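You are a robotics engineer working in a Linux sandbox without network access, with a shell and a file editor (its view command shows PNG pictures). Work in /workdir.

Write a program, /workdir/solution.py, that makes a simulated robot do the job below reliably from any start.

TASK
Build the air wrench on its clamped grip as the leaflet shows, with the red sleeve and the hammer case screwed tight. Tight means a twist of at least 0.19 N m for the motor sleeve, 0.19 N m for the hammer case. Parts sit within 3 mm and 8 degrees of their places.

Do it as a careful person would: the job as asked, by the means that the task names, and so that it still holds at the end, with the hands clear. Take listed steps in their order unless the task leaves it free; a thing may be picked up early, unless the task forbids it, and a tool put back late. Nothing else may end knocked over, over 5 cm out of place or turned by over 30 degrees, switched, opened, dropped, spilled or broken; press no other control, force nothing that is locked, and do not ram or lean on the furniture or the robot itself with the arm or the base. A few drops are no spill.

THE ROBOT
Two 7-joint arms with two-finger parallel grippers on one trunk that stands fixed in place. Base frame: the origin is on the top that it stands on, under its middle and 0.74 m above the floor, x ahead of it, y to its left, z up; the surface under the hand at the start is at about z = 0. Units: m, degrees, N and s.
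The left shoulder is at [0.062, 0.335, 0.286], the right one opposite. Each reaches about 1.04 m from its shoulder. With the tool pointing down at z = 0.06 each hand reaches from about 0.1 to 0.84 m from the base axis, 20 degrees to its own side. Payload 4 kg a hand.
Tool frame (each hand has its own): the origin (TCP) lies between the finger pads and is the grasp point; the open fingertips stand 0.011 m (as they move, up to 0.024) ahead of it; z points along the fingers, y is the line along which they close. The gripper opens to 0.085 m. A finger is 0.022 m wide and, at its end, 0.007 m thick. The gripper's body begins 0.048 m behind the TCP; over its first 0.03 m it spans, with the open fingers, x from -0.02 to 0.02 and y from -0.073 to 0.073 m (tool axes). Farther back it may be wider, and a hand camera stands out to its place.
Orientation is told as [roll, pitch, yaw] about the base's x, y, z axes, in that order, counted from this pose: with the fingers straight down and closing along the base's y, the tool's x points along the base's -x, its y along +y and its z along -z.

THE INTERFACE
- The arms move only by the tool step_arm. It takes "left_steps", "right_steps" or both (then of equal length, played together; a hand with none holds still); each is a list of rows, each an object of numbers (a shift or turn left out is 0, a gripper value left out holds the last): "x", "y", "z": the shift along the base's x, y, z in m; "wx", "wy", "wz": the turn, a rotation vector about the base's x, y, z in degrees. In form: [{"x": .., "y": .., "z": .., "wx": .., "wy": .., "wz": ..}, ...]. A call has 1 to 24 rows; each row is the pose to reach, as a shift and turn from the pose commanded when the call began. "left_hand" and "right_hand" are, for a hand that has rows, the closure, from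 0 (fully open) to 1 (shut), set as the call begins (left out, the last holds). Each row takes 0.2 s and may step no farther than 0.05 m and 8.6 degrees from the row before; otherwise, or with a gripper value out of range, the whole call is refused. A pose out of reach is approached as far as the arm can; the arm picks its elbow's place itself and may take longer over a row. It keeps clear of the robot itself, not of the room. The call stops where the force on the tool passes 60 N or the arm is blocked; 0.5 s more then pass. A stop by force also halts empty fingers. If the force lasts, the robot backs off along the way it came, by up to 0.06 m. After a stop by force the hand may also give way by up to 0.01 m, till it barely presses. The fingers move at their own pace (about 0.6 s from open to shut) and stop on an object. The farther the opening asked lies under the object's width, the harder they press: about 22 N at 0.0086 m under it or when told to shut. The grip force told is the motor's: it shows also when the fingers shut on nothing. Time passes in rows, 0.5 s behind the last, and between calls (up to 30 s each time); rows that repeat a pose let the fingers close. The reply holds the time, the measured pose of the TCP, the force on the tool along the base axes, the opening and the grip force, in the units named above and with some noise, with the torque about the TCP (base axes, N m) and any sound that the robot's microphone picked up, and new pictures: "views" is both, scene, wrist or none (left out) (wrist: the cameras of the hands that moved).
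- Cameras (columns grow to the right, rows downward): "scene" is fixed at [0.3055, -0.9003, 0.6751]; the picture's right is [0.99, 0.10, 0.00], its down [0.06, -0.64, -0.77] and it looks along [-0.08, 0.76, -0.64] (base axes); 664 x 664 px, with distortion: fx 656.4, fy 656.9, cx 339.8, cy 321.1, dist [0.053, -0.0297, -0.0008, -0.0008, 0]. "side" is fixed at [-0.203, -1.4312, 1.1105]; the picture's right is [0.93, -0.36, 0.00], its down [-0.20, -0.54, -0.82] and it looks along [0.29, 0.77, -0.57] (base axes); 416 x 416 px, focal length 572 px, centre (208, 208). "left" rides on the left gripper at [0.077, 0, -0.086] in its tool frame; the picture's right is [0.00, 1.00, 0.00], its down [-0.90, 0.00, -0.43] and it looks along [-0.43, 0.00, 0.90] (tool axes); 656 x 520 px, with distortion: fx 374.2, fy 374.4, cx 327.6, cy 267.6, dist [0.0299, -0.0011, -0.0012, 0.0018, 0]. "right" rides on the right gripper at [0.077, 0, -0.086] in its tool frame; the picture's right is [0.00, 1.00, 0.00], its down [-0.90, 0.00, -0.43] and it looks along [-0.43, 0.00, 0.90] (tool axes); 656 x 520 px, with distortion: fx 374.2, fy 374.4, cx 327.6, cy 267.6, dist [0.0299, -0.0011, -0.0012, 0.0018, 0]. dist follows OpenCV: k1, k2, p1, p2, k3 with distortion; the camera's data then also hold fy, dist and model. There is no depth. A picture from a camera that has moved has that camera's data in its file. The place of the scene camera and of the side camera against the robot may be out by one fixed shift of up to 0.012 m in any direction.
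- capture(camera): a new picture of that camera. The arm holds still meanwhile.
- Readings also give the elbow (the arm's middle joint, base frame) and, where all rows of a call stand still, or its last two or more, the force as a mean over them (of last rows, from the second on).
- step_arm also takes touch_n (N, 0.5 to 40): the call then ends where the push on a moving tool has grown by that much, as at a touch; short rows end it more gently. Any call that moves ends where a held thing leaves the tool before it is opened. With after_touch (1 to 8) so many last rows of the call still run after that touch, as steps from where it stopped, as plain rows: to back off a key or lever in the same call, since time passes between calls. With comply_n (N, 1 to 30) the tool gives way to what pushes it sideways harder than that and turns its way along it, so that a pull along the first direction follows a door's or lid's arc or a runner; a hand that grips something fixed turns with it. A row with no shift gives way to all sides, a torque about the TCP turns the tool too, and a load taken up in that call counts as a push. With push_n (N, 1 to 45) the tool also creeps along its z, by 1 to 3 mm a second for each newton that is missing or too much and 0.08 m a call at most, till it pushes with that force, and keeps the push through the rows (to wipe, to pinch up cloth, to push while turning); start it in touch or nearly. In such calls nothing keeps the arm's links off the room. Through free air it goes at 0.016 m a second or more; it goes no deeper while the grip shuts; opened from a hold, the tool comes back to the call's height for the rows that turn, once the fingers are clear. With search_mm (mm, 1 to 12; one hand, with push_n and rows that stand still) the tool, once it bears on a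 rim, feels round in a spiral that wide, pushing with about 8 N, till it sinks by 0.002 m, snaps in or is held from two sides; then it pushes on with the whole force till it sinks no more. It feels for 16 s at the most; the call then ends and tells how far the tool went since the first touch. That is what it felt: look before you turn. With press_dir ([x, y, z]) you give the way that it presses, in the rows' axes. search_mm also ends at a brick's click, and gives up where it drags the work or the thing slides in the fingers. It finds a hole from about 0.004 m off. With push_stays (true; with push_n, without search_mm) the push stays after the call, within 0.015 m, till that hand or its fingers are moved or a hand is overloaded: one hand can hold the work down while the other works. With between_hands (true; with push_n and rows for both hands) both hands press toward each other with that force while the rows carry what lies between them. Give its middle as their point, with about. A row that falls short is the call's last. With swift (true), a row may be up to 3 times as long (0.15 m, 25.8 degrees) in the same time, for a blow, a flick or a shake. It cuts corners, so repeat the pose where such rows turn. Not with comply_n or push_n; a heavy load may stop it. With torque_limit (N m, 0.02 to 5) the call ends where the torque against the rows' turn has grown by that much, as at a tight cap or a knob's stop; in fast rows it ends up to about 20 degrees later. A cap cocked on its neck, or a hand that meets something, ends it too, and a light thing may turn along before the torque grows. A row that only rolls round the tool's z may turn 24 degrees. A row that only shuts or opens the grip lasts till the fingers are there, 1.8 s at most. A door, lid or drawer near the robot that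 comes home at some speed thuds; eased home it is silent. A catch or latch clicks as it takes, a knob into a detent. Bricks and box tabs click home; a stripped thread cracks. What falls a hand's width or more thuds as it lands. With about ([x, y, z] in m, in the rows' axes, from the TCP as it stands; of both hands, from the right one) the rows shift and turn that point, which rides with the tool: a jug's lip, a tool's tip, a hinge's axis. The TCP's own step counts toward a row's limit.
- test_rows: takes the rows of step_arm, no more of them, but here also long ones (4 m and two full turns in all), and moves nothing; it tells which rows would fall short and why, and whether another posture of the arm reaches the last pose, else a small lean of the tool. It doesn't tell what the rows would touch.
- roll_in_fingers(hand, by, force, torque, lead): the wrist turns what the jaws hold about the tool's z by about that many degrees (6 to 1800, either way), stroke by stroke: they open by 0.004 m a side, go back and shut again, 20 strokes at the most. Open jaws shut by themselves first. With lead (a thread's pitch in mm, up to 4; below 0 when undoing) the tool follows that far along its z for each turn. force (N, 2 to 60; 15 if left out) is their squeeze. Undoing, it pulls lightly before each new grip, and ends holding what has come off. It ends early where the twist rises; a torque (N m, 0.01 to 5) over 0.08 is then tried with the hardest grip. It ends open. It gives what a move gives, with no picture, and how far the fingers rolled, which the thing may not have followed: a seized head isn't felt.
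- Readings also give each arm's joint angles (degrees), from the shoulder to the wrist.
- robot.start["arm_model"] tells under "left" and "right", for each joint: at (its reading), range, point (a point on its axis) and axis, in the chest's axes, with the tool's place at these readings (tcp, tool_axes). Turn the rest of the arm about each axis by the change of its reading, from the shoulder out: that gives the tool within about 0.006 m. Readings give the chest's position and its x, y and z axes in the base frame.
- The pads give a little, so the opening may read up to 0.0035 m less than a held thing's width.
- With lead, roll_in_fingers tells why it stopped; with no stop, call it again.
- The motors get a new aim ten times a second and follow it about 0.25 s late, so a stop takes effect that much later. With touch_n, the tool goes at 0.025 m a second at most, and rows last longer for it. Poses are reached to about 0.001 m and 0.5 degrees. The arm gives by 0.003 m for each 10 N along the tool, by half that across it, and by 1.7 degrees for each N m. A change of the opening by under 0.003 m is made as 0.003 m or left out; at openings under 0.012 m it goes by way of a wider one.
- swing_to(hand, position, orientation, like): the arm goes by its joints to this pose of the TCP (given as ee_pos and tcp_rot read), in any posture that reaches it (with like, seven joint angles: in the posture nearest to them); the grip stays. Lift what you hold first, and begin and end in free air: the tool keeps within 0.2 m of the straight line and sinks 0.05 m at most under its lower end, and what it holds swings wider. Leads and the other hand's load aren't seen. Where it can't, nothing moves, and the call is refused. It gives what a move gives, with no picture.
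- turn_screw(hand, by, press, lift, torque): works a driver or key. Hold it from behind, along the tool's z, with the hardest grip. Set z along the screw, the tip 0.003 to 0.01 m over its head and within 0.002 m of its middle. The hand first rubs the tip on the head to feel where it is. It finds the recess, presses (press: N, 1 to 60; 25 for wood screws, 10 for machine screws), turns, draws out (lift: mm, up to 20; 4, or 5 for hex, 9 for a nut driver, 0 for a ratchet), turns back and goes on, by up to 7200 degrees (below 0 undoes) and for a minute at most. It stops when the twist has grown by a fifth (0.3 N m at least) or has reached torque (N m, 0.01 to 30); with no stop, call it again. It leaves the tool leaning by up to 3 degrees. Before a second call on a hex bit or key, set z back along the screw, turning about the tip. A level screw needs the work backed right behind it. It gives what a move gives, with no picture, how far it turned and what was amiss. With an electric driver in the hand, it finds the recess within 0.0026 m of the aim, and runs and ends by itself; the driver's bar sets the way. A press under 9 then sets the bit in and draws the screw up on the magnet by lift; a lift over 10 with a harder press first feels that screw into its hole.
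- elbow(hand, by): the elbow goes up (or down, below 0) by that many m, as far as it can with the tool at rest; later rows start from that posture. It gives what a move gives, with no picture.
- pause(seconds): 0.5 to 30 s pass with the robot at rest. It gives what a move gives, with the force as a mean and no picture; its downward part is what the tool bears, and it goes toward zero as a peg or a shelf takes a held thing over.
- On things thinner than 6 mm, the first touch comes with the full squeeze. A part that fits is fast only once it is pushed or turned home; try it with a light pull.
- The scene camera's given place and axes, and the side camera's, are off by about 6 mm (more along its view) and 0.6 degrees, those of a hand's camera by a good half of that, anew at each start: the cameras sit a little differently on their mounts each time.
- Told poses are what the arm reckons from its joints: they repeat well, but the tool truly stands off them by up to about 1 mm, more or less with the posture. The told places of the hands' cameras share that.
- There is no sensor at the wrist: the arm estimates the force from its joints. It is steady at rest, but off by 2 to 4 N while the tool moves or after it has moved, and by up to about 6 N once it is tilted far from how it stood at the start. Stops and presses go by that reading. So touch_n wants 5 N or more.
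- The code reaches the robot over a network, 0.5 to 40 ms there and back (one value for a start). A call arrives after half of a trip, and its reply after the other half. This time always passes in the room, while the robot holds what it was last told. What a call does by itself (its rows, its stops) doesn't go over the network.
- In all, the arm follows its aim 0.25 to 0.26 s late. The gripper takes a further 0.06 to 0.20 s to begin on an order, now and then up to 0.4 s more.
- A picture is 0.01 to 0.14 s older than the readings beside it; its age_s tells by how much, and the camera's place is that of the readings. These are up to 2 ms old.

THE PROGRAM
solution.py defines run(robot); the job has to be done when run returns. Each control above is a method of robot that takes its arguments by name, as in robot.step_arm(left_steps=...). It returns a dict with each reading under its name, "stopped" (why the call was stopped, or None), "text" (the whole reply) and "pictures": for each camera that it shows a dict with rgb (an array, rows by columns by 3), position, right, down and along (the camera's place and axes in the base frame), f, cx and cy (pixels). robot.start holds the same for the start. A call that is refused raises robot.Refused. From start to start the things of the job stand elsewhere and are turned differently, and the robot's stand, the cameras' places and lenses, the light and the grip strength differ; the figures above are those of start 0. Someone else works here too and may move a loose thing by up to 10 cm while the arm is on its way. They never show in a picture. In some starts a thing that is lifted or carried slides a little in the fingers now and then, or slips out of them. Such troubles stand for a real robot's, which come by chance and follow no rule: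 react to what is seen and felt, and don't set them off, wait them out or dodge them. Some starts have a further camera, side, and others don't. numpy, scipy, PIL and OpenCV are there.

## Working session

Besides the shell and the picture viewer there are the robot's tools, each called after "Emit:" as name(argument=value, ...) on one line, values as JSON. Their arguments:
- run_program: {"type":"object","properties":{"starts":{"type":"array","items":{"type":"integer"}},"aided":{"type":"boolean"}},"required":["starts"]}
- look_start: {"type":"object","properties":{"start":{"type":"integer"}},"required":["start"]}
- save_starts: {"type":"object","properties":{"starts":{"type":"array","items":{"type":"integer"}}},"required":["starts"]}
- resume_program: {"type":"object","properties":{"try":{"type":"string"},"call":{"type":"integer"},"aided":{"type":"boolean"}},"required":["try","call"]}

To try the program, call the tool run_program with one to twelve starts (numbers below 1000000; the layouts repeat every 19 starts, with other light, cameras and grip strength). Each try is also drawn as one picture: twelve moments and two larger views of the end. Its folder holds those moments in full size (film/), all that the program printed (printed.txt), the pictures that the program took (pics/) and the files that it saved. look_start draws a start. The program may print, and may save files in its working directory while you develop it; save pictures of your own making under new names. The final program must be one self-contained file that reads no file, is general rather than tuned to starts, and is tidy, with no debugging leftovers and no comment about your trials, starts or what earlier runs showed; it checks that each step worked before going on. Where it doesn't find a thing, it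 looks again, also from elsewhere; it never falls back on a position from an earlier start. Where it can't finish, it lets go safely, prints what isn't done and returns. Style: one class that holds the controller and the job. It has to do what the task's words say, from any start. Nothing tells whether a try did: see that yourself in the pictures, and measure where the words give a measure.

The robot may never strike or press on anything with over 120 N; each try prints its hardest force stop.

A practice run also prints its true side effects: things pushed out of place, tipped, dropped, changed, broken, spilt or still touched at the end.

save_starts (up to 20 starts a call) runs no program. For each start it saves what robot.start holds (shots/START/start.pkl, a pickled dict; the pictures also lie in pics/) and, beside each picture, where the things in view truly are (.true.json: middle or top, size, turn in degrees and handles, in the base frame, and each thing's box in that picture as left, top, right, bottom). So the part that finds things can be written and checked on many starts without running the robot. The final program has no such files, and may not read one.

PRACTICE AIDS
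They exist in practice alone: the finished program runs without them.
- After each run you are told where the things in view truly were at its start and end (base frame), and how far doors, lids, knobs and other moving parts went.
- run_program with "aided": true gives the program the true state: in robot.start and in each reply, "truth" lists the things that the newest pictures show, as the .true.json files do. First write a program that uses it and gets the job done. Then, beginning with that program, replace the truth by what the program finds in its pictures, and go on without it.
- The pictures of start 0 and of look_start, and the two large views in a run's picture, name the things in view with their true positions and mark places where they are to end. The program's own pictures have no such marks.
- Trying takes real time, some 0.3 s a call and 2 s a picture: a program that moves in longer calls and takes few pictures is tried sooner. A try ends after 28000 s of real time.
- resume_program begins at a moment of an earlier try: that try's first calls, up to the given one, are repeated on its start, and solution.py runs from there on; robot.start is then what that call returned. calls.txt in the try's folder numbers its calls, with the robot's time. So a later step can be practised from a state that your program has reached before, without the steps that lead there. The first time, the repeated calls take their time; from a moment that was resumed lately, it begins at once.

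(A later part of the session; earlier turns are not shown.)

View /workdir/my/scenes0.png

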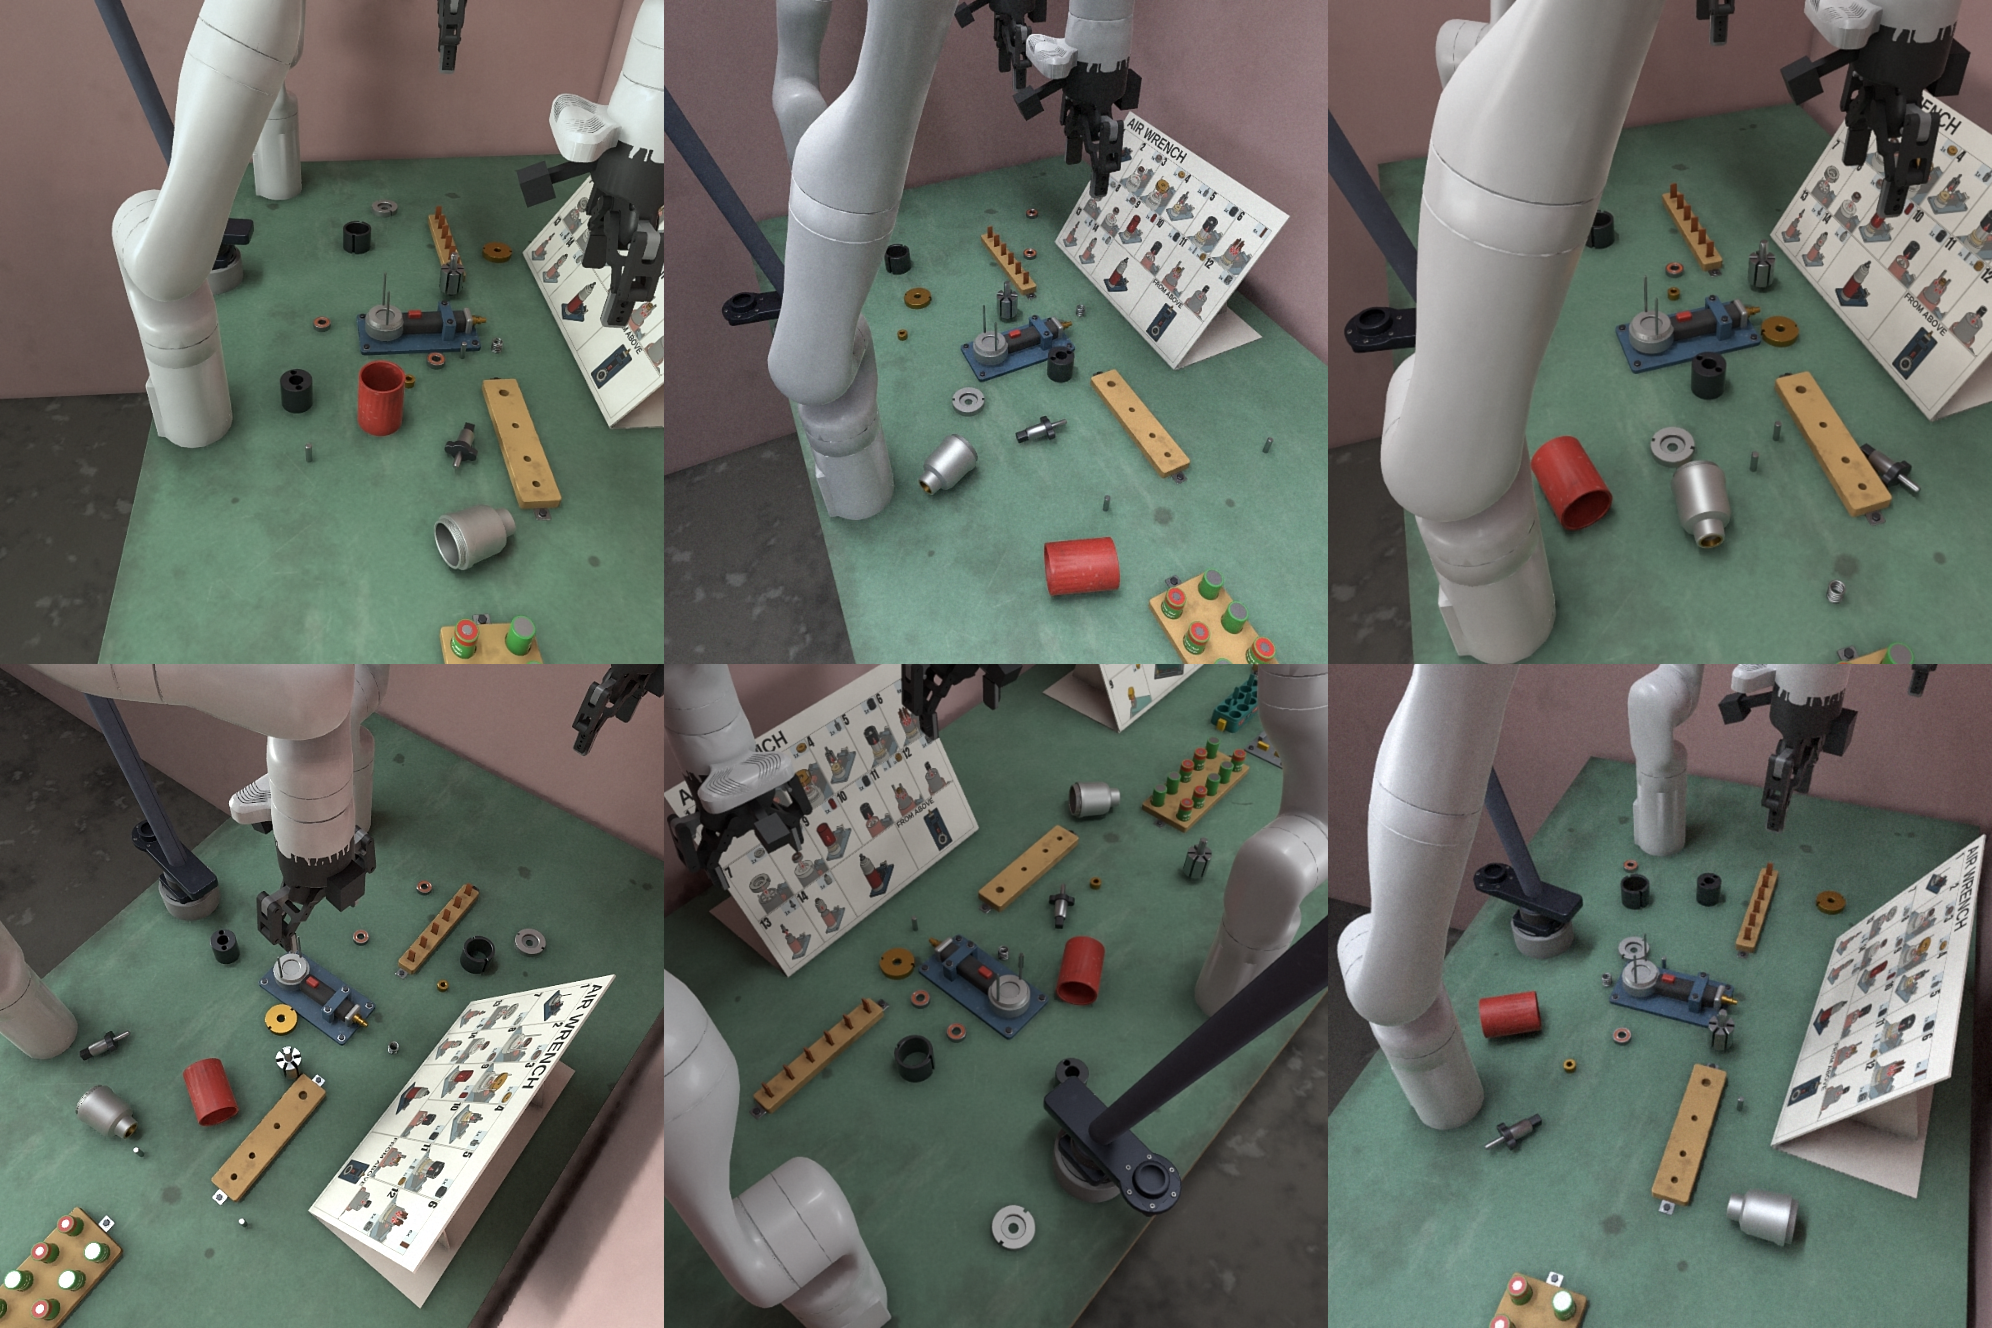

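View /workdir/my/scenes1.png

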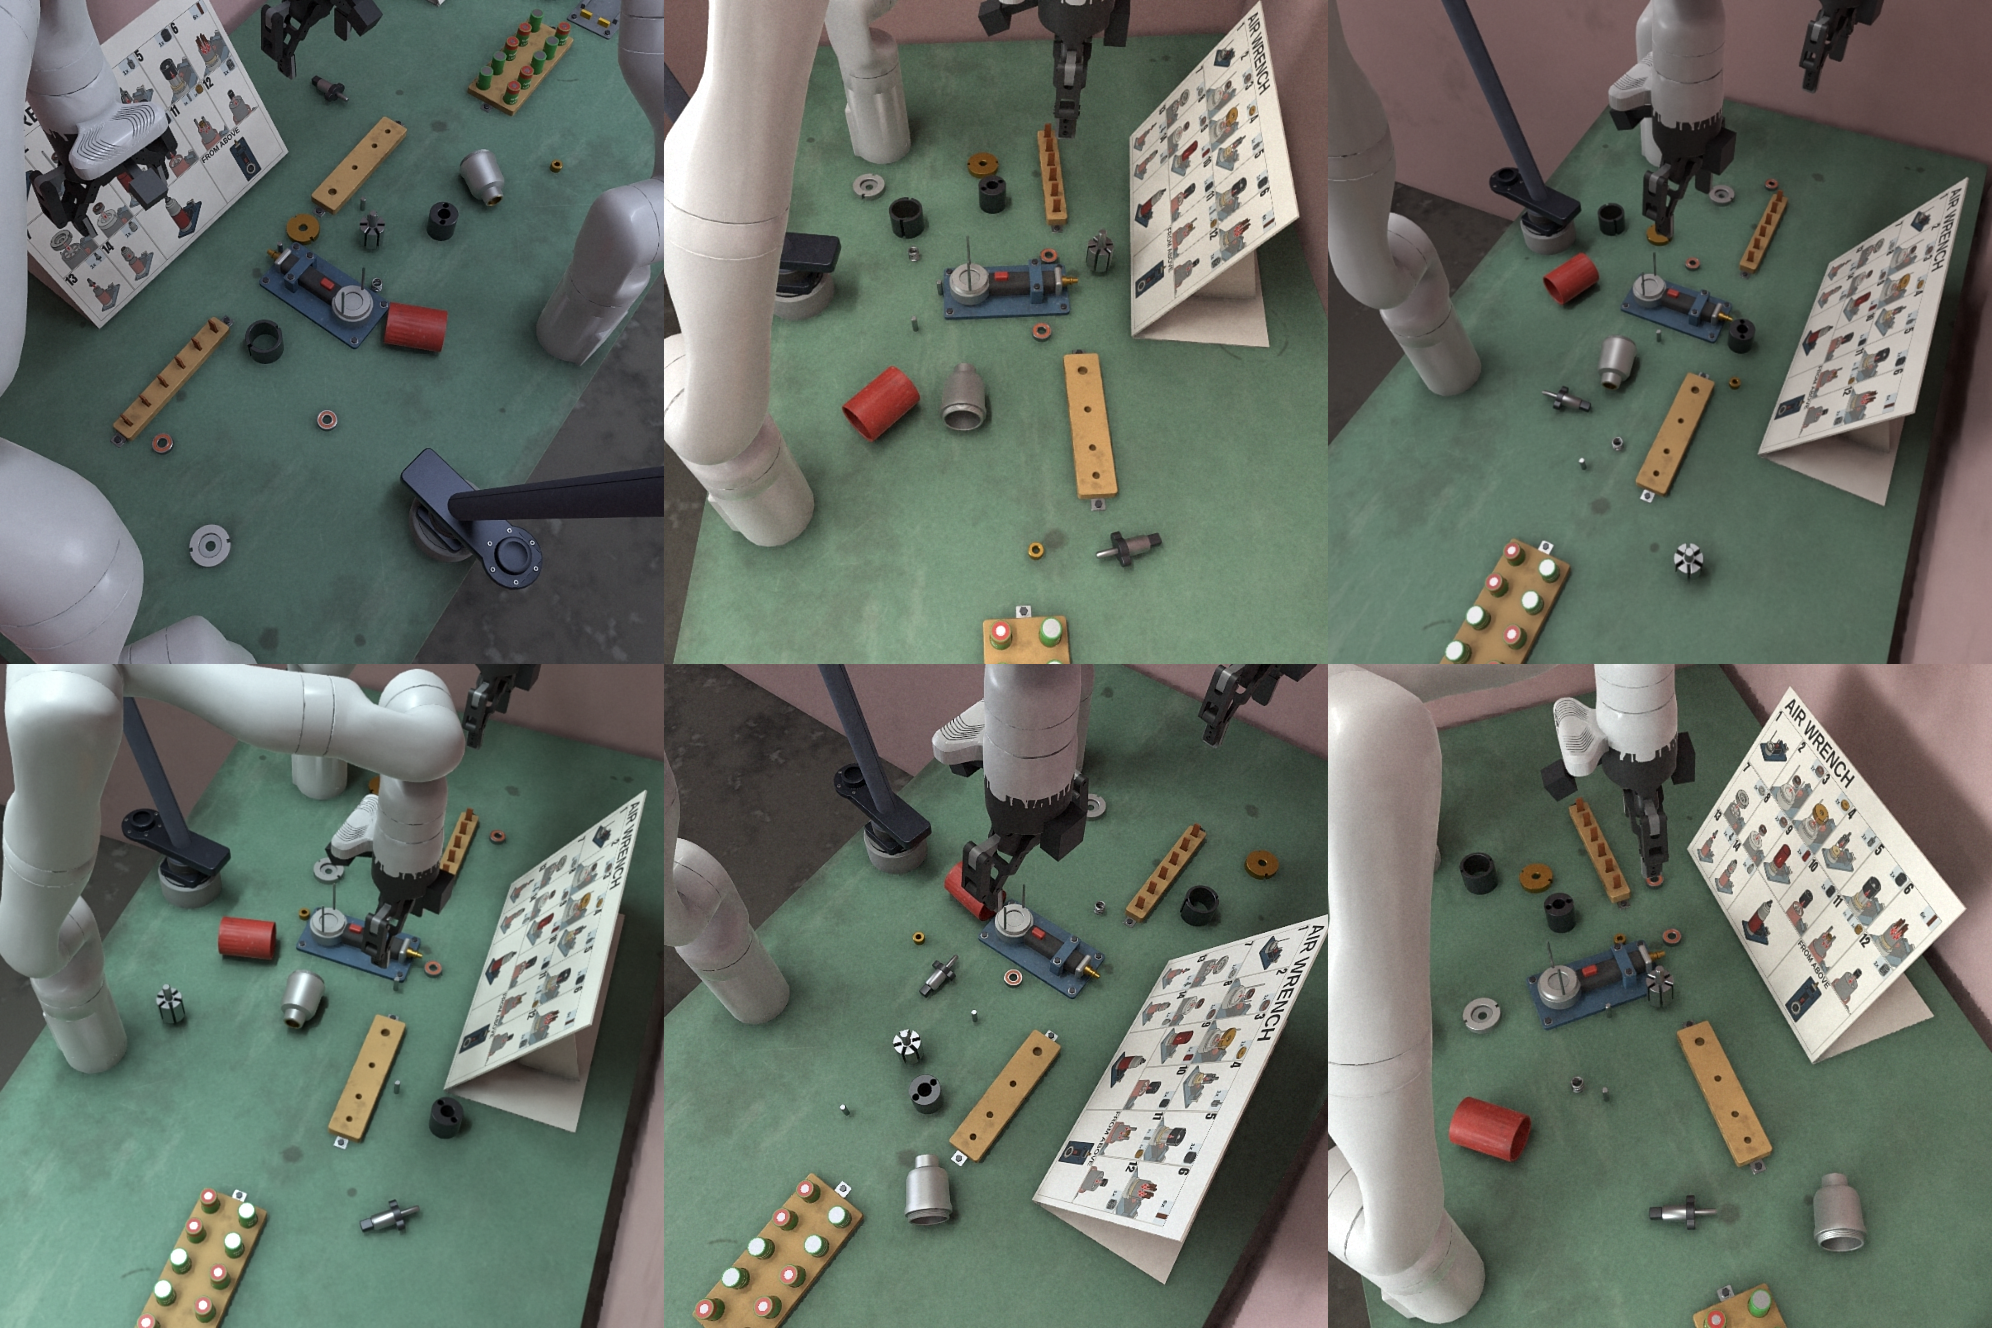

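View /workdir/my/scenes2.png

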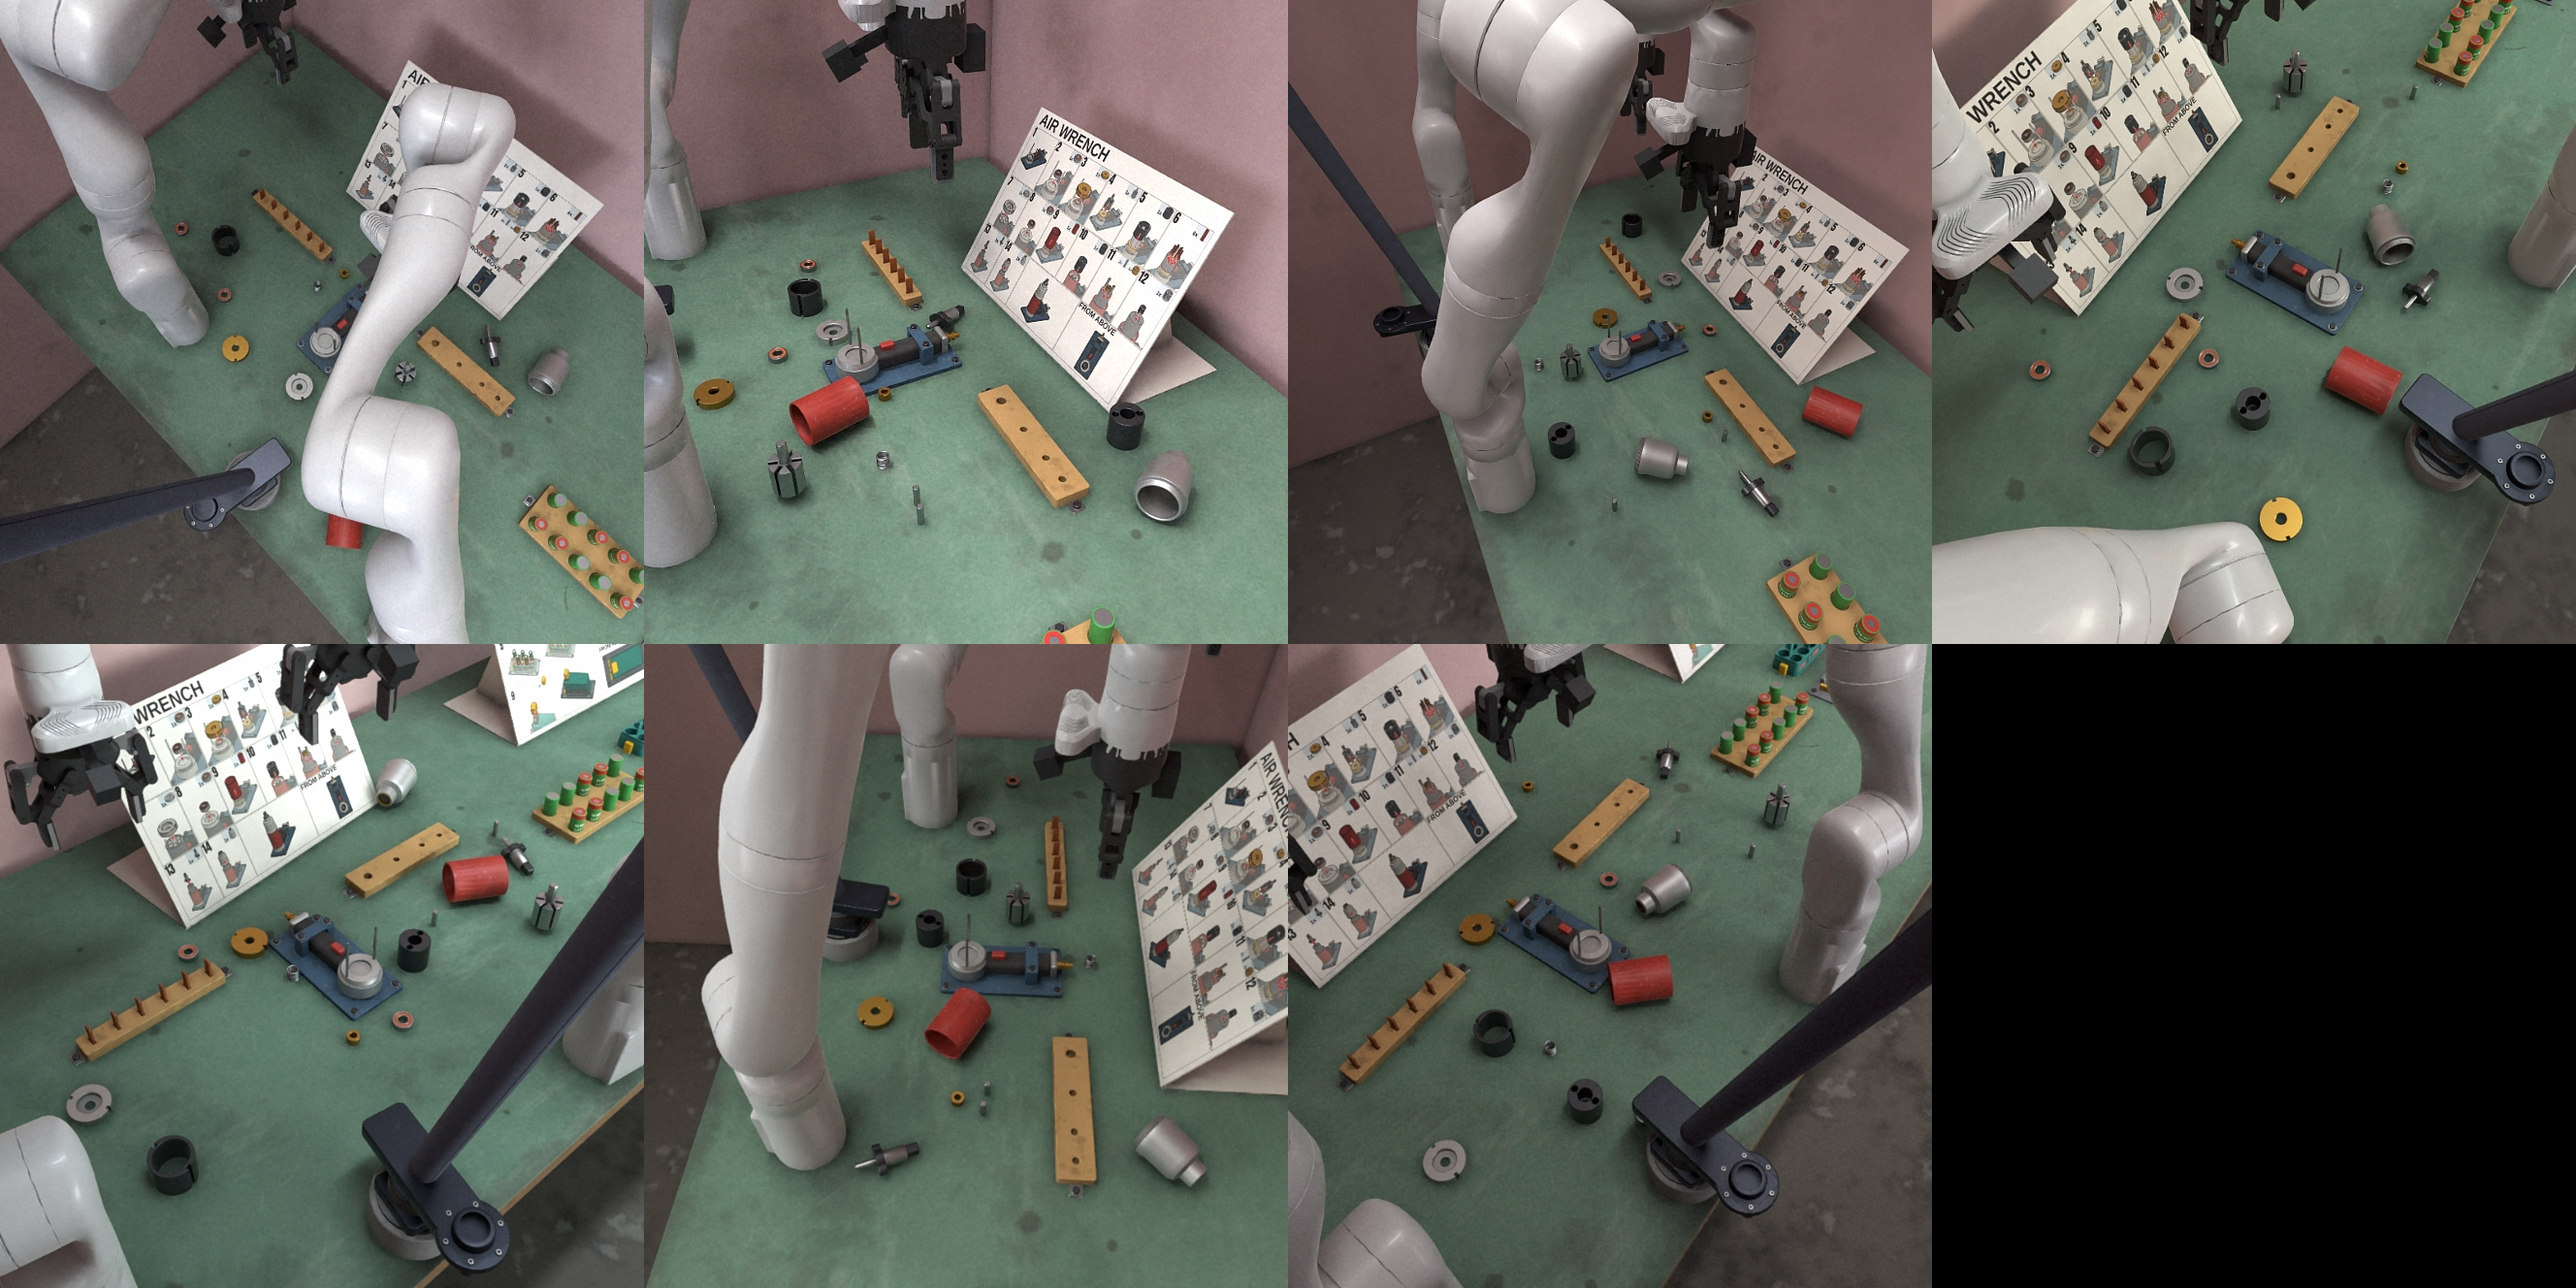

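```bash
cd /workdir; python3 -c "
import json,glob,pickle
for i in range(19):
    T={}
    for f in glob.glob(f'shots/{i}/pics/*.true.json'):
        for t in json.load(open(f))['things']:
            T[(t['name'],tuple(t.get('centre',[])))]=t
    s=pickle.load(open(f'shots/{i}/start.pkl','rb'))
    print(i,list(s['pictures']),s['left_ee_pos'],s['right_ee_pos'],s['left_tcp_rot'],s['right_tcp_rot'],s['pictures']['left']['rgb'].shape, s['pictures']['left']['f'], s['arm_model']['left']['point'][0])
    if i<3:
        for k,t in sorted(T.items()):
            if t['name']!='vane': print('   ',{a:b for a,b in t.items() if a not in('box',)})
names=set()
for f in glob.glob('shots/*/pics/*.true.json'):
    for t in json.load(open(f))['things']: names.add((t['name'],tuple(t['size']),t['tilt']))
print(names)
"
```

```text
0 ['scene', 'right', 'left', 'side'] [0.3664, 0.0832, 0.363] [0.5064, -0.3952, 0.3087] [0.0, 0.0, -0.1] [0.0, -0.1, 0.0] (520, 656, 3) 374.2 [0.06, 0.33, -0.1283]
    {'name': 'alloy end plate', 'centre': [0.285, 0.262, 0.006], 'size': [0.051, 0.052, 0.012], 'yaw': -58.0, 'tilt': 0, 'foot_top_z': [0.0, 0.012]}
    {'name': 'bronze end plate', 'centre': [0.497, 0.121, 0.006], 'size': [0.051, 0.052, 0.012], 'yaw': -7.0, 'tilt': 0, 'foot_top_z': [0.0, 0.012]}
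    {'name': 'cam bush', 'centre': [0.342, -0.23, 0.006], 'size': [0.018, 0.018, 0.012], 'yaw': -24.0, 'tilt': 0, 'foot_top_z': [0.0, 0.012]}
    {'name': 'hammer cage', 'centre': [0.188, -0.281, 0.022], 'size': [0.044, 0.044, 0.044], 'yaw': 112.0, 'tilt': 0, 'foot_top_z': [0.0, 0.044]}
    {'name': 'hammer pin', 'centre': [0.218, -0.381, 0.015], 'size': [0.008, 0.008, 0.029], 'yaw': 102.0, 'tilt': 0, 'foot_top_z': [0.0, 0.029]}
    {'name': 'hammer pin', 'centre': [0.422, -0.166, 0.015], 'size': [0.008, 0.008, 0.029], 'yaw': -155.0, 'tilt': 0, 'foot_top_z': [0.0, 0.029]}
    {'name': 'motor cylinder', 'centre': [0.24, 0.125, 0.02], 'size': [0.051, 0.052, 0.04], 'yaw': 80.0, 'tilt': 0, 'foot_top_z': [0.0, 0.04]}
    {'name': 'sealed bearing', 'centre': [0.203, -0.114, 0.005], 'size': [0.028, 0.028, 0.01], 'yaw': 110.0, 'tilt': 0, 'foot_top_z': [0.0, 0.01]}
    {'name': 'sealed bearing', 'centre': [0.382, -0.182, 0.005], 'size': [0.028, 0.028, 0.01], 'yaw': -67.0, 'tilt': 0, 'foot_top_z': [0.0, 0.01]}
    {'name': 'vane rotor', 'centre': [0.408, -0.006, 0.041], 'size': [0.038, 0.038, 0.082], 'yaw': -143.0, 'tilt': 0, 'foot_top_z': [0.0, 0.082]}
1 ['scene', 'right', 'left', 'side'] [0.4251, 0.1754, 0.3693] [0.4211, -0.1856, 0.3715] [0.0, 0.0, 0.0] [0.2, 0.1, -0.2] (520, 656, 3) 374.2 [0.06, 0.33, -0.1283]
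    {'name': 'alloy end plate', 'centre': [0.242, -0.215, 0.006], 'size': [0.051, 0.052, 0.012], 'yaw': 165.0, 'tilt': 0, 'foot_top_z': [0.0, 0.012]}
    {'name': 'bronze end plate', 'centre': [0.207, 0.066, 0.006], 'size': [0.051, 0.052, 0.012], 'yaw': 155.0, 'tilt': 0, 'foot_top_z': [0.0, 0.012]}
    {'name': 'cam bush', 'centre': [0.163, -0.03, 0.006], 'size': [0.018, 0.018, 0.012], 'yaw': 139.0, 'tilt': 0, 'foot_top_z': [0.0, 0.012]}
    {'name': 'hammer cage', 'centre': [0.406, -0.191, 0.022], 'size': [0.044, 0.044, 0.044], 'yaw': -167.0, 'tilt': 0, 'foot_top_z': [0.0, 0.044]}
    {'name': 'hammer pin', 'centre': [0.381, -0.451, 0.015], 'size': [0.008, 0.008, 0.029], 'yaw': -50.0, 'tilt': 0, 'foot_top_z': [0.0, 0.029]}
    {'name': 'hammer pin', 'centre': [0.648, -0.424, 0.015], 'size': [0.008, 0.008, 0.029], 'yaw': -129.0, 'tilt': 0, 'foot_top_z': [0.0, 0.029]}
    {'name': 'motor cylinder', 'centre': [0.187, 0.183, 0.02], 'size': [0.051, 0.052, 0.04], 'yaw': 48.0, 'tilt': 0, 'foot_top_z': [0.0, 0.04]}
    {'name': 'sealed bearing', 'centre': [0.459, 0.147, 0.005], 'size': [0.028, 0.028, 0.01], 'yaw': -13.0, 'tilt': 0, 'foot_top_z': [0.0, 0.01]}
    {'name': 'sealed bearing', 'centre': [0.51, 0.296, 0.005], 'size': [0.028, 0.028, 0.01], 'yaw': -111.0, 'tilt': 0, 'foot_top_z': [0.0, 0.01]}
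    {'name': 'vane rotor', 'centre': [0.36, -0.027, 0.041], 'size': [0.038, 0.038, 0.082], 'yaw': -53.0, 'tilt': 0, 'foot_top_z': [0.0, 0.082]}
2 ['scene', 'right', 'left', 'side'] [0.3712, 0.2709, 0.3377] [0.4398, -0.134, 0.3377] [-0.1, 0.0, 0.0] [0.1, -0.1, 0.1] (520, 656, 3) 374.2 [0.06, 0.33, -0.1283]
    {'name': 'alloy end plate', 'centre': [0.251, -0.156, 0.006], 'size': [0.051, 0.052, 0.012], 'yaw': -23.0, 'tilt': 0, 'foot_top_z': [0.0, 0.012]}
    {'name': 'bronze end plate', 'centre': [0.431, 0.019, 0.006], 'size': [0.051, 0.052, 0.012], 'yaw': 3.0, 'tilt': 0, 'foot_top_z': [0.0, 0.012]}
    {'name': 'cam bush', 'centre': [0.299, 0.122, 0.006], 'size': [0.018, 0.018, 0.012], 'yaw': 48.0, 'tilt': 0, 'foot_top_z': [0.0, 0.012]}
    {'name': 'hammer cage', 'centre': [0.312, -0.064, 0.022], 'size': [0.044, 0.044, 0.044], 'yaw': 128.0, 'tilt': 0, 'foot_top_z': [0.0, 0.044]}
    {'name': 'hammer pin', 'centre': [0.338, -0.199, 0.015], 'size': [0.008, 0.008, 0.029], 'yaw': 107.0, 'tilt': 0, 'foot_top_z': [0.0, 0.029]}
    {'name': 'hammer pin', 'centre': [0.376, -0.159, 0.015], 'size': [0.008, 0.008, 0.029], 'yaw': 46.0, 'tilt': 0, 'foot_top_z': [0.0, 0.029]}
    {'name': 'motor cylinder', 'centre': [0.204, 0.284, 0.02], 'size': [0.051, 0.052, 0.04], 'yaw': -114.0, 'tilt': 0, 'foot_top_z': [0.0, 0.04]}
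    {'name': 'sealed bearing', 'centre': [0.024, 0.177, 0.005], 'size': [0.028, 0.028, 0.01], 'yaw': 124.0, 'tilt': 0, 'foot_top_z': [0.0, 0.01]}
    {'name': 'sealed bearing', 'centre': [0.311, 0.18, 0.005], 'size': [0.028, 0.028, 0.01], 'yaw': -35.0, 'tilt': 0, 'foot_top_z': [0.0, 0.01]}
    {'name': 'vane rotor', 'centre': [0.431, 0.128, 0.041], 'size': [0.038, 0.038, 0.082], 'yaw': 20.0, 'tilt': 0, 'foot_top_z': [0.0, 0.082]}
3 ['scene', 'right', 'left', 'side'] [0.4076, 0.4765, 0.3463] [0.3761, -0.0073, 0.3481] [0.0, 0.0, 0.0] [0.1, 0.0, -0.2] (520, 656, 3) 374.2 [0.06, 0.33, -0.1283]
4 ['scene', 'right', 'left', 'side'] [0.4375, 0.1439, 0.301] [0.4351, -0.1488, 0.3576] [-0.1, 0.0, 0.2] [0.1, -0.1, 0.0] (520, 656, 3) 374.2 [0.06, 0.33, -0.1283]
5 ['scene', 'right', 'left', 'side'] [0.4405, 0.4627, 0.3544] [0.3726, 0.0543, 0.3577] [-0.2, -0.1, 0.3] [0.1, 0.0, -0.1] (520, 656, 3) 374.2 [0.06, 0.33, -0.1283]
6 ['scene', 'right', 'left', 'side'] [0.4534, 0.0762, 0.3288] [0.4891, -0.237, 0.3062] [0.0, 0.0, 0.0] [0.0, -0.1, -0.1] (520, 656, 3) 374.2 [0.06, 0.33, -0.1283]
7 ['scene', 'right', 'left', 'side'] [0.4615, 0.424, 0.311] [0.3731, 0.0447, 0.3457] [0.1, 0.1, -0.1] [0.0, -0.1, 0.0] (520, 656, 3) 374.2 [0.06, 0.33, -0.1283]
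8 ['scene', 'right', 'left', 'side'] [0.3991, 0.2296, 0.3714] [0.364, -0.097, 0.3475] [0.1, -0.1, 0.0] [0.0, 0.0, -0.1] (520, 656, 3) 374.2 [0.06, 0.33, -0.1283]
9 ['scene', 'right', 'left', 'side'] [0.3765, 0.2648, 0.3129] [0.441, -0.1304, 0.3019] [-0.1, 0.0, 0.1] [0.0, 0.0, 0.0] (520, 656, 3) 374.2 [0.06, 0.33, -0.1283]
10 ['scene', 'right', 'left', 'side'] [0.3865, 0.2497, 0.3735] [0.3678, -0.0786, 0.3756] [0.0, -0.1, 0.0] [0.0, 0.0, 0.0] (520, 656, 3) 374.2 [0.06, 0.33, -0.1283]
11 ['scene', 'right', 'left', 'side'] [0.4769, 0.5243, 0.3204] [0.3764, -0.0004, 0.3239] [0.0, 0.0, 0.0] [0.0, 0.0, 0.0] (520, 656, 3) 374.2 [0.06, 0.33, -0.1283]
12 ['scene', 'right', 'left', 'side'] [0.4023, 0.4808, 0.3523] [0.3698, 0.0716, 0.3265] [0.0, 0.0, -0.1] [0.0, -0.1, 0.0] (520, 656, 3) 374.2 [0.06, 0.33, -0.1283]
13 ['scene', 'right', 'left', 'side'] [0.4507, 0.0913, 0.2834] [0.3856, -0.2504, 0.3779] [0.0, 0.0, 0.0] [0.0, -0.1, 0.0] (520, 656, 3) 374.2 [0.06, 0.33, -0.1283]
14 ['scene', 'right', 'left', 'side'] [0.4295, 0.1656, 0.3458] [0.3939, -0.2365, 0.3753] [0.0, 0.0, 0.1] [0.1, -0.1, 0.0] (520, 656, 3) 374.2 [0.06, 0.33, -0.1283]
15 ['scene', 'right', 'left', 'side'] [0.3742, 0.2679, 0.3602] [0.4418, -0.1264, 0.3283] [0.0, -0.2, 0.0] [0.0, 0.1, 0.0] (520, 656, 3) 374.2 [0.06, 0.33, -0.1283]
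16 ['scene', 'right', 'left', 'side'] [0.439, 0.1368, 0.2893] [0.3534, -0.1287, 0.3785] [0.0, 0.0, 0.0] [0.0, 0.0, 0.0] (520, 656, 3) 374.2 [0.06, 0.33, -0.1283]
17 ['scene', 'right', 'left', 'side'] [0.4938, 0.4974, 0.2965] [0.3745, -0.0361, 0.3004] [0.1, -0.2, 0.3] [0.0, 0.0, 0.0] (520, 656, 3) 374.2 [0.06, 0.33, -0.1283]
18 ['scene', 'right', 'left', 'side'] [0.4028, 0.2219, 0.3124] [0.4278, -0.1664, 0.3136] [0.0, -0.1, 0.0] [0.0, 0.0, 0.1] (520, 656, 3) 374.2 [0.06, 0.33, -0.1283]
{('motor cylinder', (0.051, 0.052, 0.04), 0), ('hammer cage', (0.044, 0.044, 0.044), 0), ('alloy end plate', (0.051, 0.052, 0.012), 0), ('bronze end plate', (0.051, 0.052, 0.012), 0), ('vane rotor', (0.038, 0.038, 0.082), 0), ('hammer pin', (0.008, 0.008, 0.029), 0), ('cam bush', (0.018, 0.018, 0.012), 0), ('vane', (0.011, 0.003, 0.04), 0), ('sealed bearing', (0.028, 0.028, 0.01), 0)}
```

```bash
cd /workdir; mkdir -p dev; cat > dev/cam.py <<'E'
import numpy as np, cv2, json
class Cam:
    def __init__(s,d):
        s.p=np.array(d['position'],float)
        R=np.array([d['right'],d['down'],d['along']],float)
        u,_,vt=np.linalg.svd(R); s.R=u@vt
        s.K=np.array([[d['f'],0,d['cx']],[0,d.get('fy',d['f']),d['cy']],[0,0,1.]])
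        s.dist=np.array(d.get('dist',[0]*5),float)
    def ray(s,uv):
        uv=np.array(uv,float).reshape(-1,1,2)
        n=cv2.undistortPoints(uv,s.K,s.dist).reshape(-1,2)
        return np.c_[n,np.ones(len(n))]@s.R
    def onz(s,uv,z=0):
        r=s.ray(uv); return s.p+r*((z-s.p[2])/r[:,2])[:,None]
    def proj(s,P):
        P=np.array(P,float).reshape(-1,3); q=(P-s.p)@s.R.T
        return cv2.projectPoints(q,np.zeros(3),np.zeros(3),s.K,s.dist)[0].reshape(-1,2)
def load(f):
    return Cam(json.load(open(f+'.json'))), cv2.imread(f+'.png')[:,:,::-1]
def tri(cs,uvs):
    A=np.zeros((3,3));b=np.zeros(3)
    for c,uv in zip(cs,uvs):
        r=c.ray(uv)[0]; r/=np.linalg.norm(r); M=np.eye(3)-np.outer(r,r); A+=M; b+=M@c.p
    return np.linalg.solve(A,b)
E
cd dev; python3 -c "
from cam import *
L,_=load('../start0/pics/000_left');R,_=load('../start0/pics/000_right');S,_=load('../start0/pics/000_scene');D,_=load('../start0/pics/000_side')
print(L.onz([(65,338),(358,298)]),R.onz([(423,262)]),S.onz([(523,252),(610,427)]))
print(tri([L,D],[(358,298),(240,186)]))
print(L.onz([(125,100)],0.03),S.onz([(384,318)],0.03))
r=D.ray([(284,105)])[0]
for t in np.arange(1.7,2.1,.05): print(D.p+t*r)
"
```

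```text
[[ 0.61761157 -0.2965406   0.        ]
 [ 0.55171379  0.1246908   0.        ]] [[ 0.61052699 -0.28356749  0.        ]] [[ 0.53861155  0.13745492  0.        ]
 [ 0.60627403 -0.27711084  0.        ]]
[0.52330264 0.12284558 0.01958683]
[[ 0.30311055 -0.12250032  0.03      ]] [[ 0.29515423 -0.11440882  0.03      ]]
[ 0.56653321 -0.04558803  0.38739603]
[ 0.58916654 -0.00483473  0.36612827]
[0.61179987 0.03591856 0.34486051]
[0.63443319 0.07667185 0.32359274]
[0.65706652 0.11742515 0.30232498]
[0.67969985 0.15817844 0.28105721]
[0.70233318 0.19893173 0.25978945]
[0.72496651 0.23968503 0.23852169]
[0.74759984 0.28043832 0.21725392]
```

```bash
cd /workdir; cat > dev/rb.py <<'E'
import numpy as np, math, json, cv2
from scipy.spatial.transform import Rotation as Rot
R0=np.diag([-1.,1,-1])
def rpy(r,p,y): return Rot.from_euler('xyz',[r,p,y],degrees=True).as_matrix()@R0
def torpy(R): return Rot.from_matrix(R@R0.T).as_euler('xyz',degrees=True)
class B:
    def __init__(s,robot):
        s.r=robot; s.last=robot.start
    def pose(s,h):
        return np.array(s.last[h+'_ee_pos']),rpy(*s.last[h+'_tcp_rot'])
    def move(s,h,p,R=None,grip=None,step=0.045,rstep=8.0,**kw):
        p0,R0_=s.pose(h)
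        if R is None: R=R0_
        d=np.array(p)-p0; w=Rot.from_matrix(R@R0_.T).as_rotvec(degrees=True)
        n=max(1,math.ceil(np.linalg.norm(d)/step),math.ceil(np.linalg.norm(w)/rstep))
        k=0
        while k<n:
            m=min(24,n-k)
            rows=[dict(zip(('x','y','z','wx','wy','wz'),map(float,np.r_[d,w]*(i+1)/n))) for i in range(m)]
            a={h+'_steps':rows}
            if grip is not None: a[h+'_hand']=grip
            s.last=s.r.step_arm(**a,**kw)
            k+=m
            if s.last['stopped']: print('STOP',s.last['stopped']); break
        return s.last
    def cap(s,c,name=None):
        r=s.r.capture(camera=c); return r['pictures'][c]
E
cat > solution.py <<'E'
import sys, os
print(os.getcwd(), os.listdir('.'))
sys.path.insert(0,'/workdir/dev')
from rb import *
def run(robot):
    b=B(robot)
    print([a for a in dir(robot) if not a.startswith('__')])
    o=np.array([0.545,0.13,0.0]); u=np.array([0.065,-0.41,0]); u/=np.linalg.norm(u)
    f=np.array([-u[1],u[0],0]); up=f*0.5+np.array([0,0,0.866]); n=-f*0.866+np.array([0,0,0.5])
    yaw=math.degrees(math.atan2(f[1],f[0]))
    R=rpy(0,-30,yaw)
    b.move('right',[0.35,-0.45,0.35])
    for h,cols in(('left',(0.07,0.21)),('right',(0.35,))):
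        for cu in cols:
            for v in (0.255,0.16,0.085):
                c=o+u*cu+up*v+n*0.17
                p=c-R@np.array([0.077,0,-0.086])
                b.move(h,p,R)
                print(h,p,b.last[h+'_ee_pos'],b.last[h+'_joint angles'])
                b.cap(h)
            b.move(h,p+np.array([-0.05,0,0.15]),R)
        if h=='left': b.move(h,[0.35,0.35,0.35],rpy(0,0,0))
    print(b.last['text'])
E
```

```text
(no output)
```

Emit:
run_program(starts=[0])

```text
start 0: the program ran to its end; ended at 22 s after 23 calls; force stops 0; side effects: none; picture: runs/002_start0/film.png
truly, at the start (base frame, m): sealed bearing middle [0.203, -0.114, 0.005], turned 110.0 degrees; sealed bearing middle [0.382, -0.182, 0.005], turned -67.0 degrees; bronze end plate middle [0.497, 0.121, 0.006], turned -7.0 degrees; vane rotor middle [0.408, -0.006, 0.041], turned -143.0 degrees; motor cylinder middle [0.24, 0.125, 0.02], turned 80.0 degrees; vane middle [0.39, 0.216, 0.023], turned 9.0 degrees; vane middle [0.396, 0.181, 0.023], turned 9.0 degrees; vane middle [0.401, 0.147, 0.023], turned 9.0 degrees; vane middle [0.407, 0.112, 0.023], turned 9.0 degrees; vane middle [0.412, 0.077, 0.023], turned 9.0 degrees; vane middle [0.418, 0.043, 0.023], turned 9.0 degrees; alloy end plate middle [0.285, 0.262, 0.006], turned -58.0 degrees; hammer cage middle [0.188, -0.281, 0.022], turned 112.0 degrees; cam bush middle [0.342, -0.23, 0.006], turned -24.0 degrees; hammer pin middle [0.422, -0.166, 0.015], turned -155.0 degrees; hammer pin middle [0.218, -0.381, 0.015], turned 102.0 degrees
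truly, at the end (base frame, m): sealed bearing middle [0.203, -0.114, 0.005], turned 110.0 degrees; sealed bearing middle [0.382, -0.182, 0.005], turned -67.0 degrees; bronze end plate middle [0.497, 0.121, 0.006], turned -7.0 degrees; vane rotor middle [0.408, -0.006, 0.041], turned -143.0 degrees; motor cylinder middle [0.24, 0.125, 0.02], turned 80.0 degrees; vane middle [0.39, 0.216, 0.023], turned 9.0 degrees; vane middle [0.396, 0.181, 0.023], turned 9.0 degrees; vane middle [0.401, 0.147, 0.023], turned 9.0 degrees; vane middle [0.407, 0.112, 0.023], turned 9.0 degrees; vane middle [0.412, 0.077, 0.023], turned 9.0 degrees; alloy end plate middle [0.285, 0.262, 0.006], turned -58.0 degrees; hammer cage middle [0.188, -0.281, 0.022], turned 112.0 degrees; cam bush middle [0.342, -0.23, 0.006], turned -24.0 degrees; hammer pin middle [0.422, -0.166, 0.015], turned -155.0 degrees; hammer pin middle [0.218, -0.381, 0.015], turned 102.0 degrees; cam spring middle [0.474, -0.142, 0.009], turned 120.0 degrees
/workdir/runs/002_start0 ['.link', 'solution.py', 'printed.txt', 'pics']
['Refused', '_answer', '_n', 'start']
left [0.64481493 0.07495009 0.26985182] [0.6454, 0.0744, 0.2699] [27.8, 32.0, -8.5, 77.9, 31.8, 52.0, 121.0]
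left [0.59790084 0.06751249 0.18758182] [0.5979, 0.0683, 0.1878] [34.8, 32.3, -2.4, 94.0, 38.1, 37.5, 107.1]
left [0.5608634  0.0616407  0.12263182] [0.5602, 0.0606, 0.1228] [43.1, 35.9, 4.2, 102.7, 45.8, 28.7, 92.4]
left [ 0.66673628 -0.06332302  0.26985182] [0.6675, -0.0641, 0.2689] [40.1, 47.2, -6.1, 49.3, 30.2, 67.4, 119.5]
left [ 0.61982219 -0.07076062  0.18758182] [0.6197, -0.0704, 0.1882] [45.6, 45.3, -1.3, 68.5, 32.7, 52.4, 107.7]
left [ 0.58278475 -0.07663241  0.12263182] [0.5835, -0.0765, 0.1225] [50.1, 47.5, 1.5, 77.3, 36.0, 44.4, 97.7]
right [ 0.68865763 -0.20159614  0.26985182] [0.6889, -0.202, 0.2698] [44.6, 35.5, 55.1, 85.4, -44.3, 47.8, -150.2]
right [ 0.64174354 -0.20903374  0.18758182] [0.6415, -0.2091, 0.1877] [43.6, 33.5, 46.6, 103.4, -53.8, 30.0, -137.0]
right [ 0.6047061  -0.21490553  0.12263182] [0.6043, -0.2149, 0.1226] [34.4, 33.4, 30.4, 114.0, -70.5, 15.2, -117.9]
time: 22.2
left_ee_pos: [0.3506, 0.3499, 0.3497]
left_tcp_rot: [-0.2, -0.2, 0.2]
left_ft_force: [1.6, -1.8, 0.6]
left_wrist_torque: [0.28, 0.29, 0.11]
left_gripper_width: 0.0853
left_finger_force: 0.1
left_joint angles: [60.0, -8.3, 56.7, 102.8, 6.9, 81.6, 175.2]
left_elbow: [0.0389, 0.3821, 0.703]
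right_ee_pos: [0.5547, -0.2154, 0.2717]
right_tcp_rot: [0.1, -30.1, 9.0]
right_ft_force: [1.9, 0.0, -1.1]
right_wrist_torque: [0.42, 0.39, -0.15]
right_gripper_width: 0.0853
right_finger_force: 0.1
right_joint angles: [66.0, 18.1, 66.2, 110.7, -33.5, 35.0, -153.1]
right_elbow: [0.1241, -0.209, 0.684]
right joints allow a turn about the tool's z of: [50.0, -360.0]
chest position: [0.0001, 0.0001, 0.2855]
chest axes: [[1.0, 0.0, 0.0], [0.0, 1.0, 0.0], [0.0, 0.0, 1.0]]
```

```bash
cd /workdir; ls runs/002_start0 runs/002_start0/pics; cat runs/002_start0/calls.txt | cut -c1-200 | head -8; python3 -c "
from PIL import Image
import glob
fs=sorted(f for f in glob.glob('runs/002_start0/pics/*.png') if '/000_' not in f)
print(fs)
ims=[Image.open(f).convert('RGB').rotate(180) for f in fs]
W=Image.new('RGB',(656*3,520*3))
for k,im in enumerate(ims): W.paste(im,((k//3)*656,(k%3)*520))
W.save('my/leaf.png')
"
```

```text
runs/002_start0:
calls.txt
film
film.png
pics
printed.txt
solution.py

runs/002_start0/pics:
000_left.json
000_left.png
000_right.json
000_right.png
000_scene.json
000_scene.png
000_side.json
000_side.png
003_left.json
003_left.png
005_left.json
005_left.png
008_left.json
008_left.png
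011_left.json
011_left.png
013_left.json
013_left.png
015_left.json
015_left.png
021_right.json
021_right.png
023_right.json
023_right.png
026_right.json
026_right.png
1 1.5 s step_arm
2 3.4 s step_arm
3 3.5 s capture
4 4.6 s step_arm
5 4.6 s capture
6 5.5 s step_arm
7 5.6 s capture
8 6.9 s step_arm
['runs/002_start0/pics/003_left.png', 'runs/002_start0/pics/005_left.png', 'runs/002_start0/pics/008_left.png', 'runs/002_start0/pics/011_left.png', 'runs/002_start0/pics/013_left.png', 'runs/002_start0/pics/015_left.png', 'runs/002_start0/pics/021_right.png', 'runs/002_start0/pics/023_right.png', 'runs/002_start0/pics/026_right.png']
```

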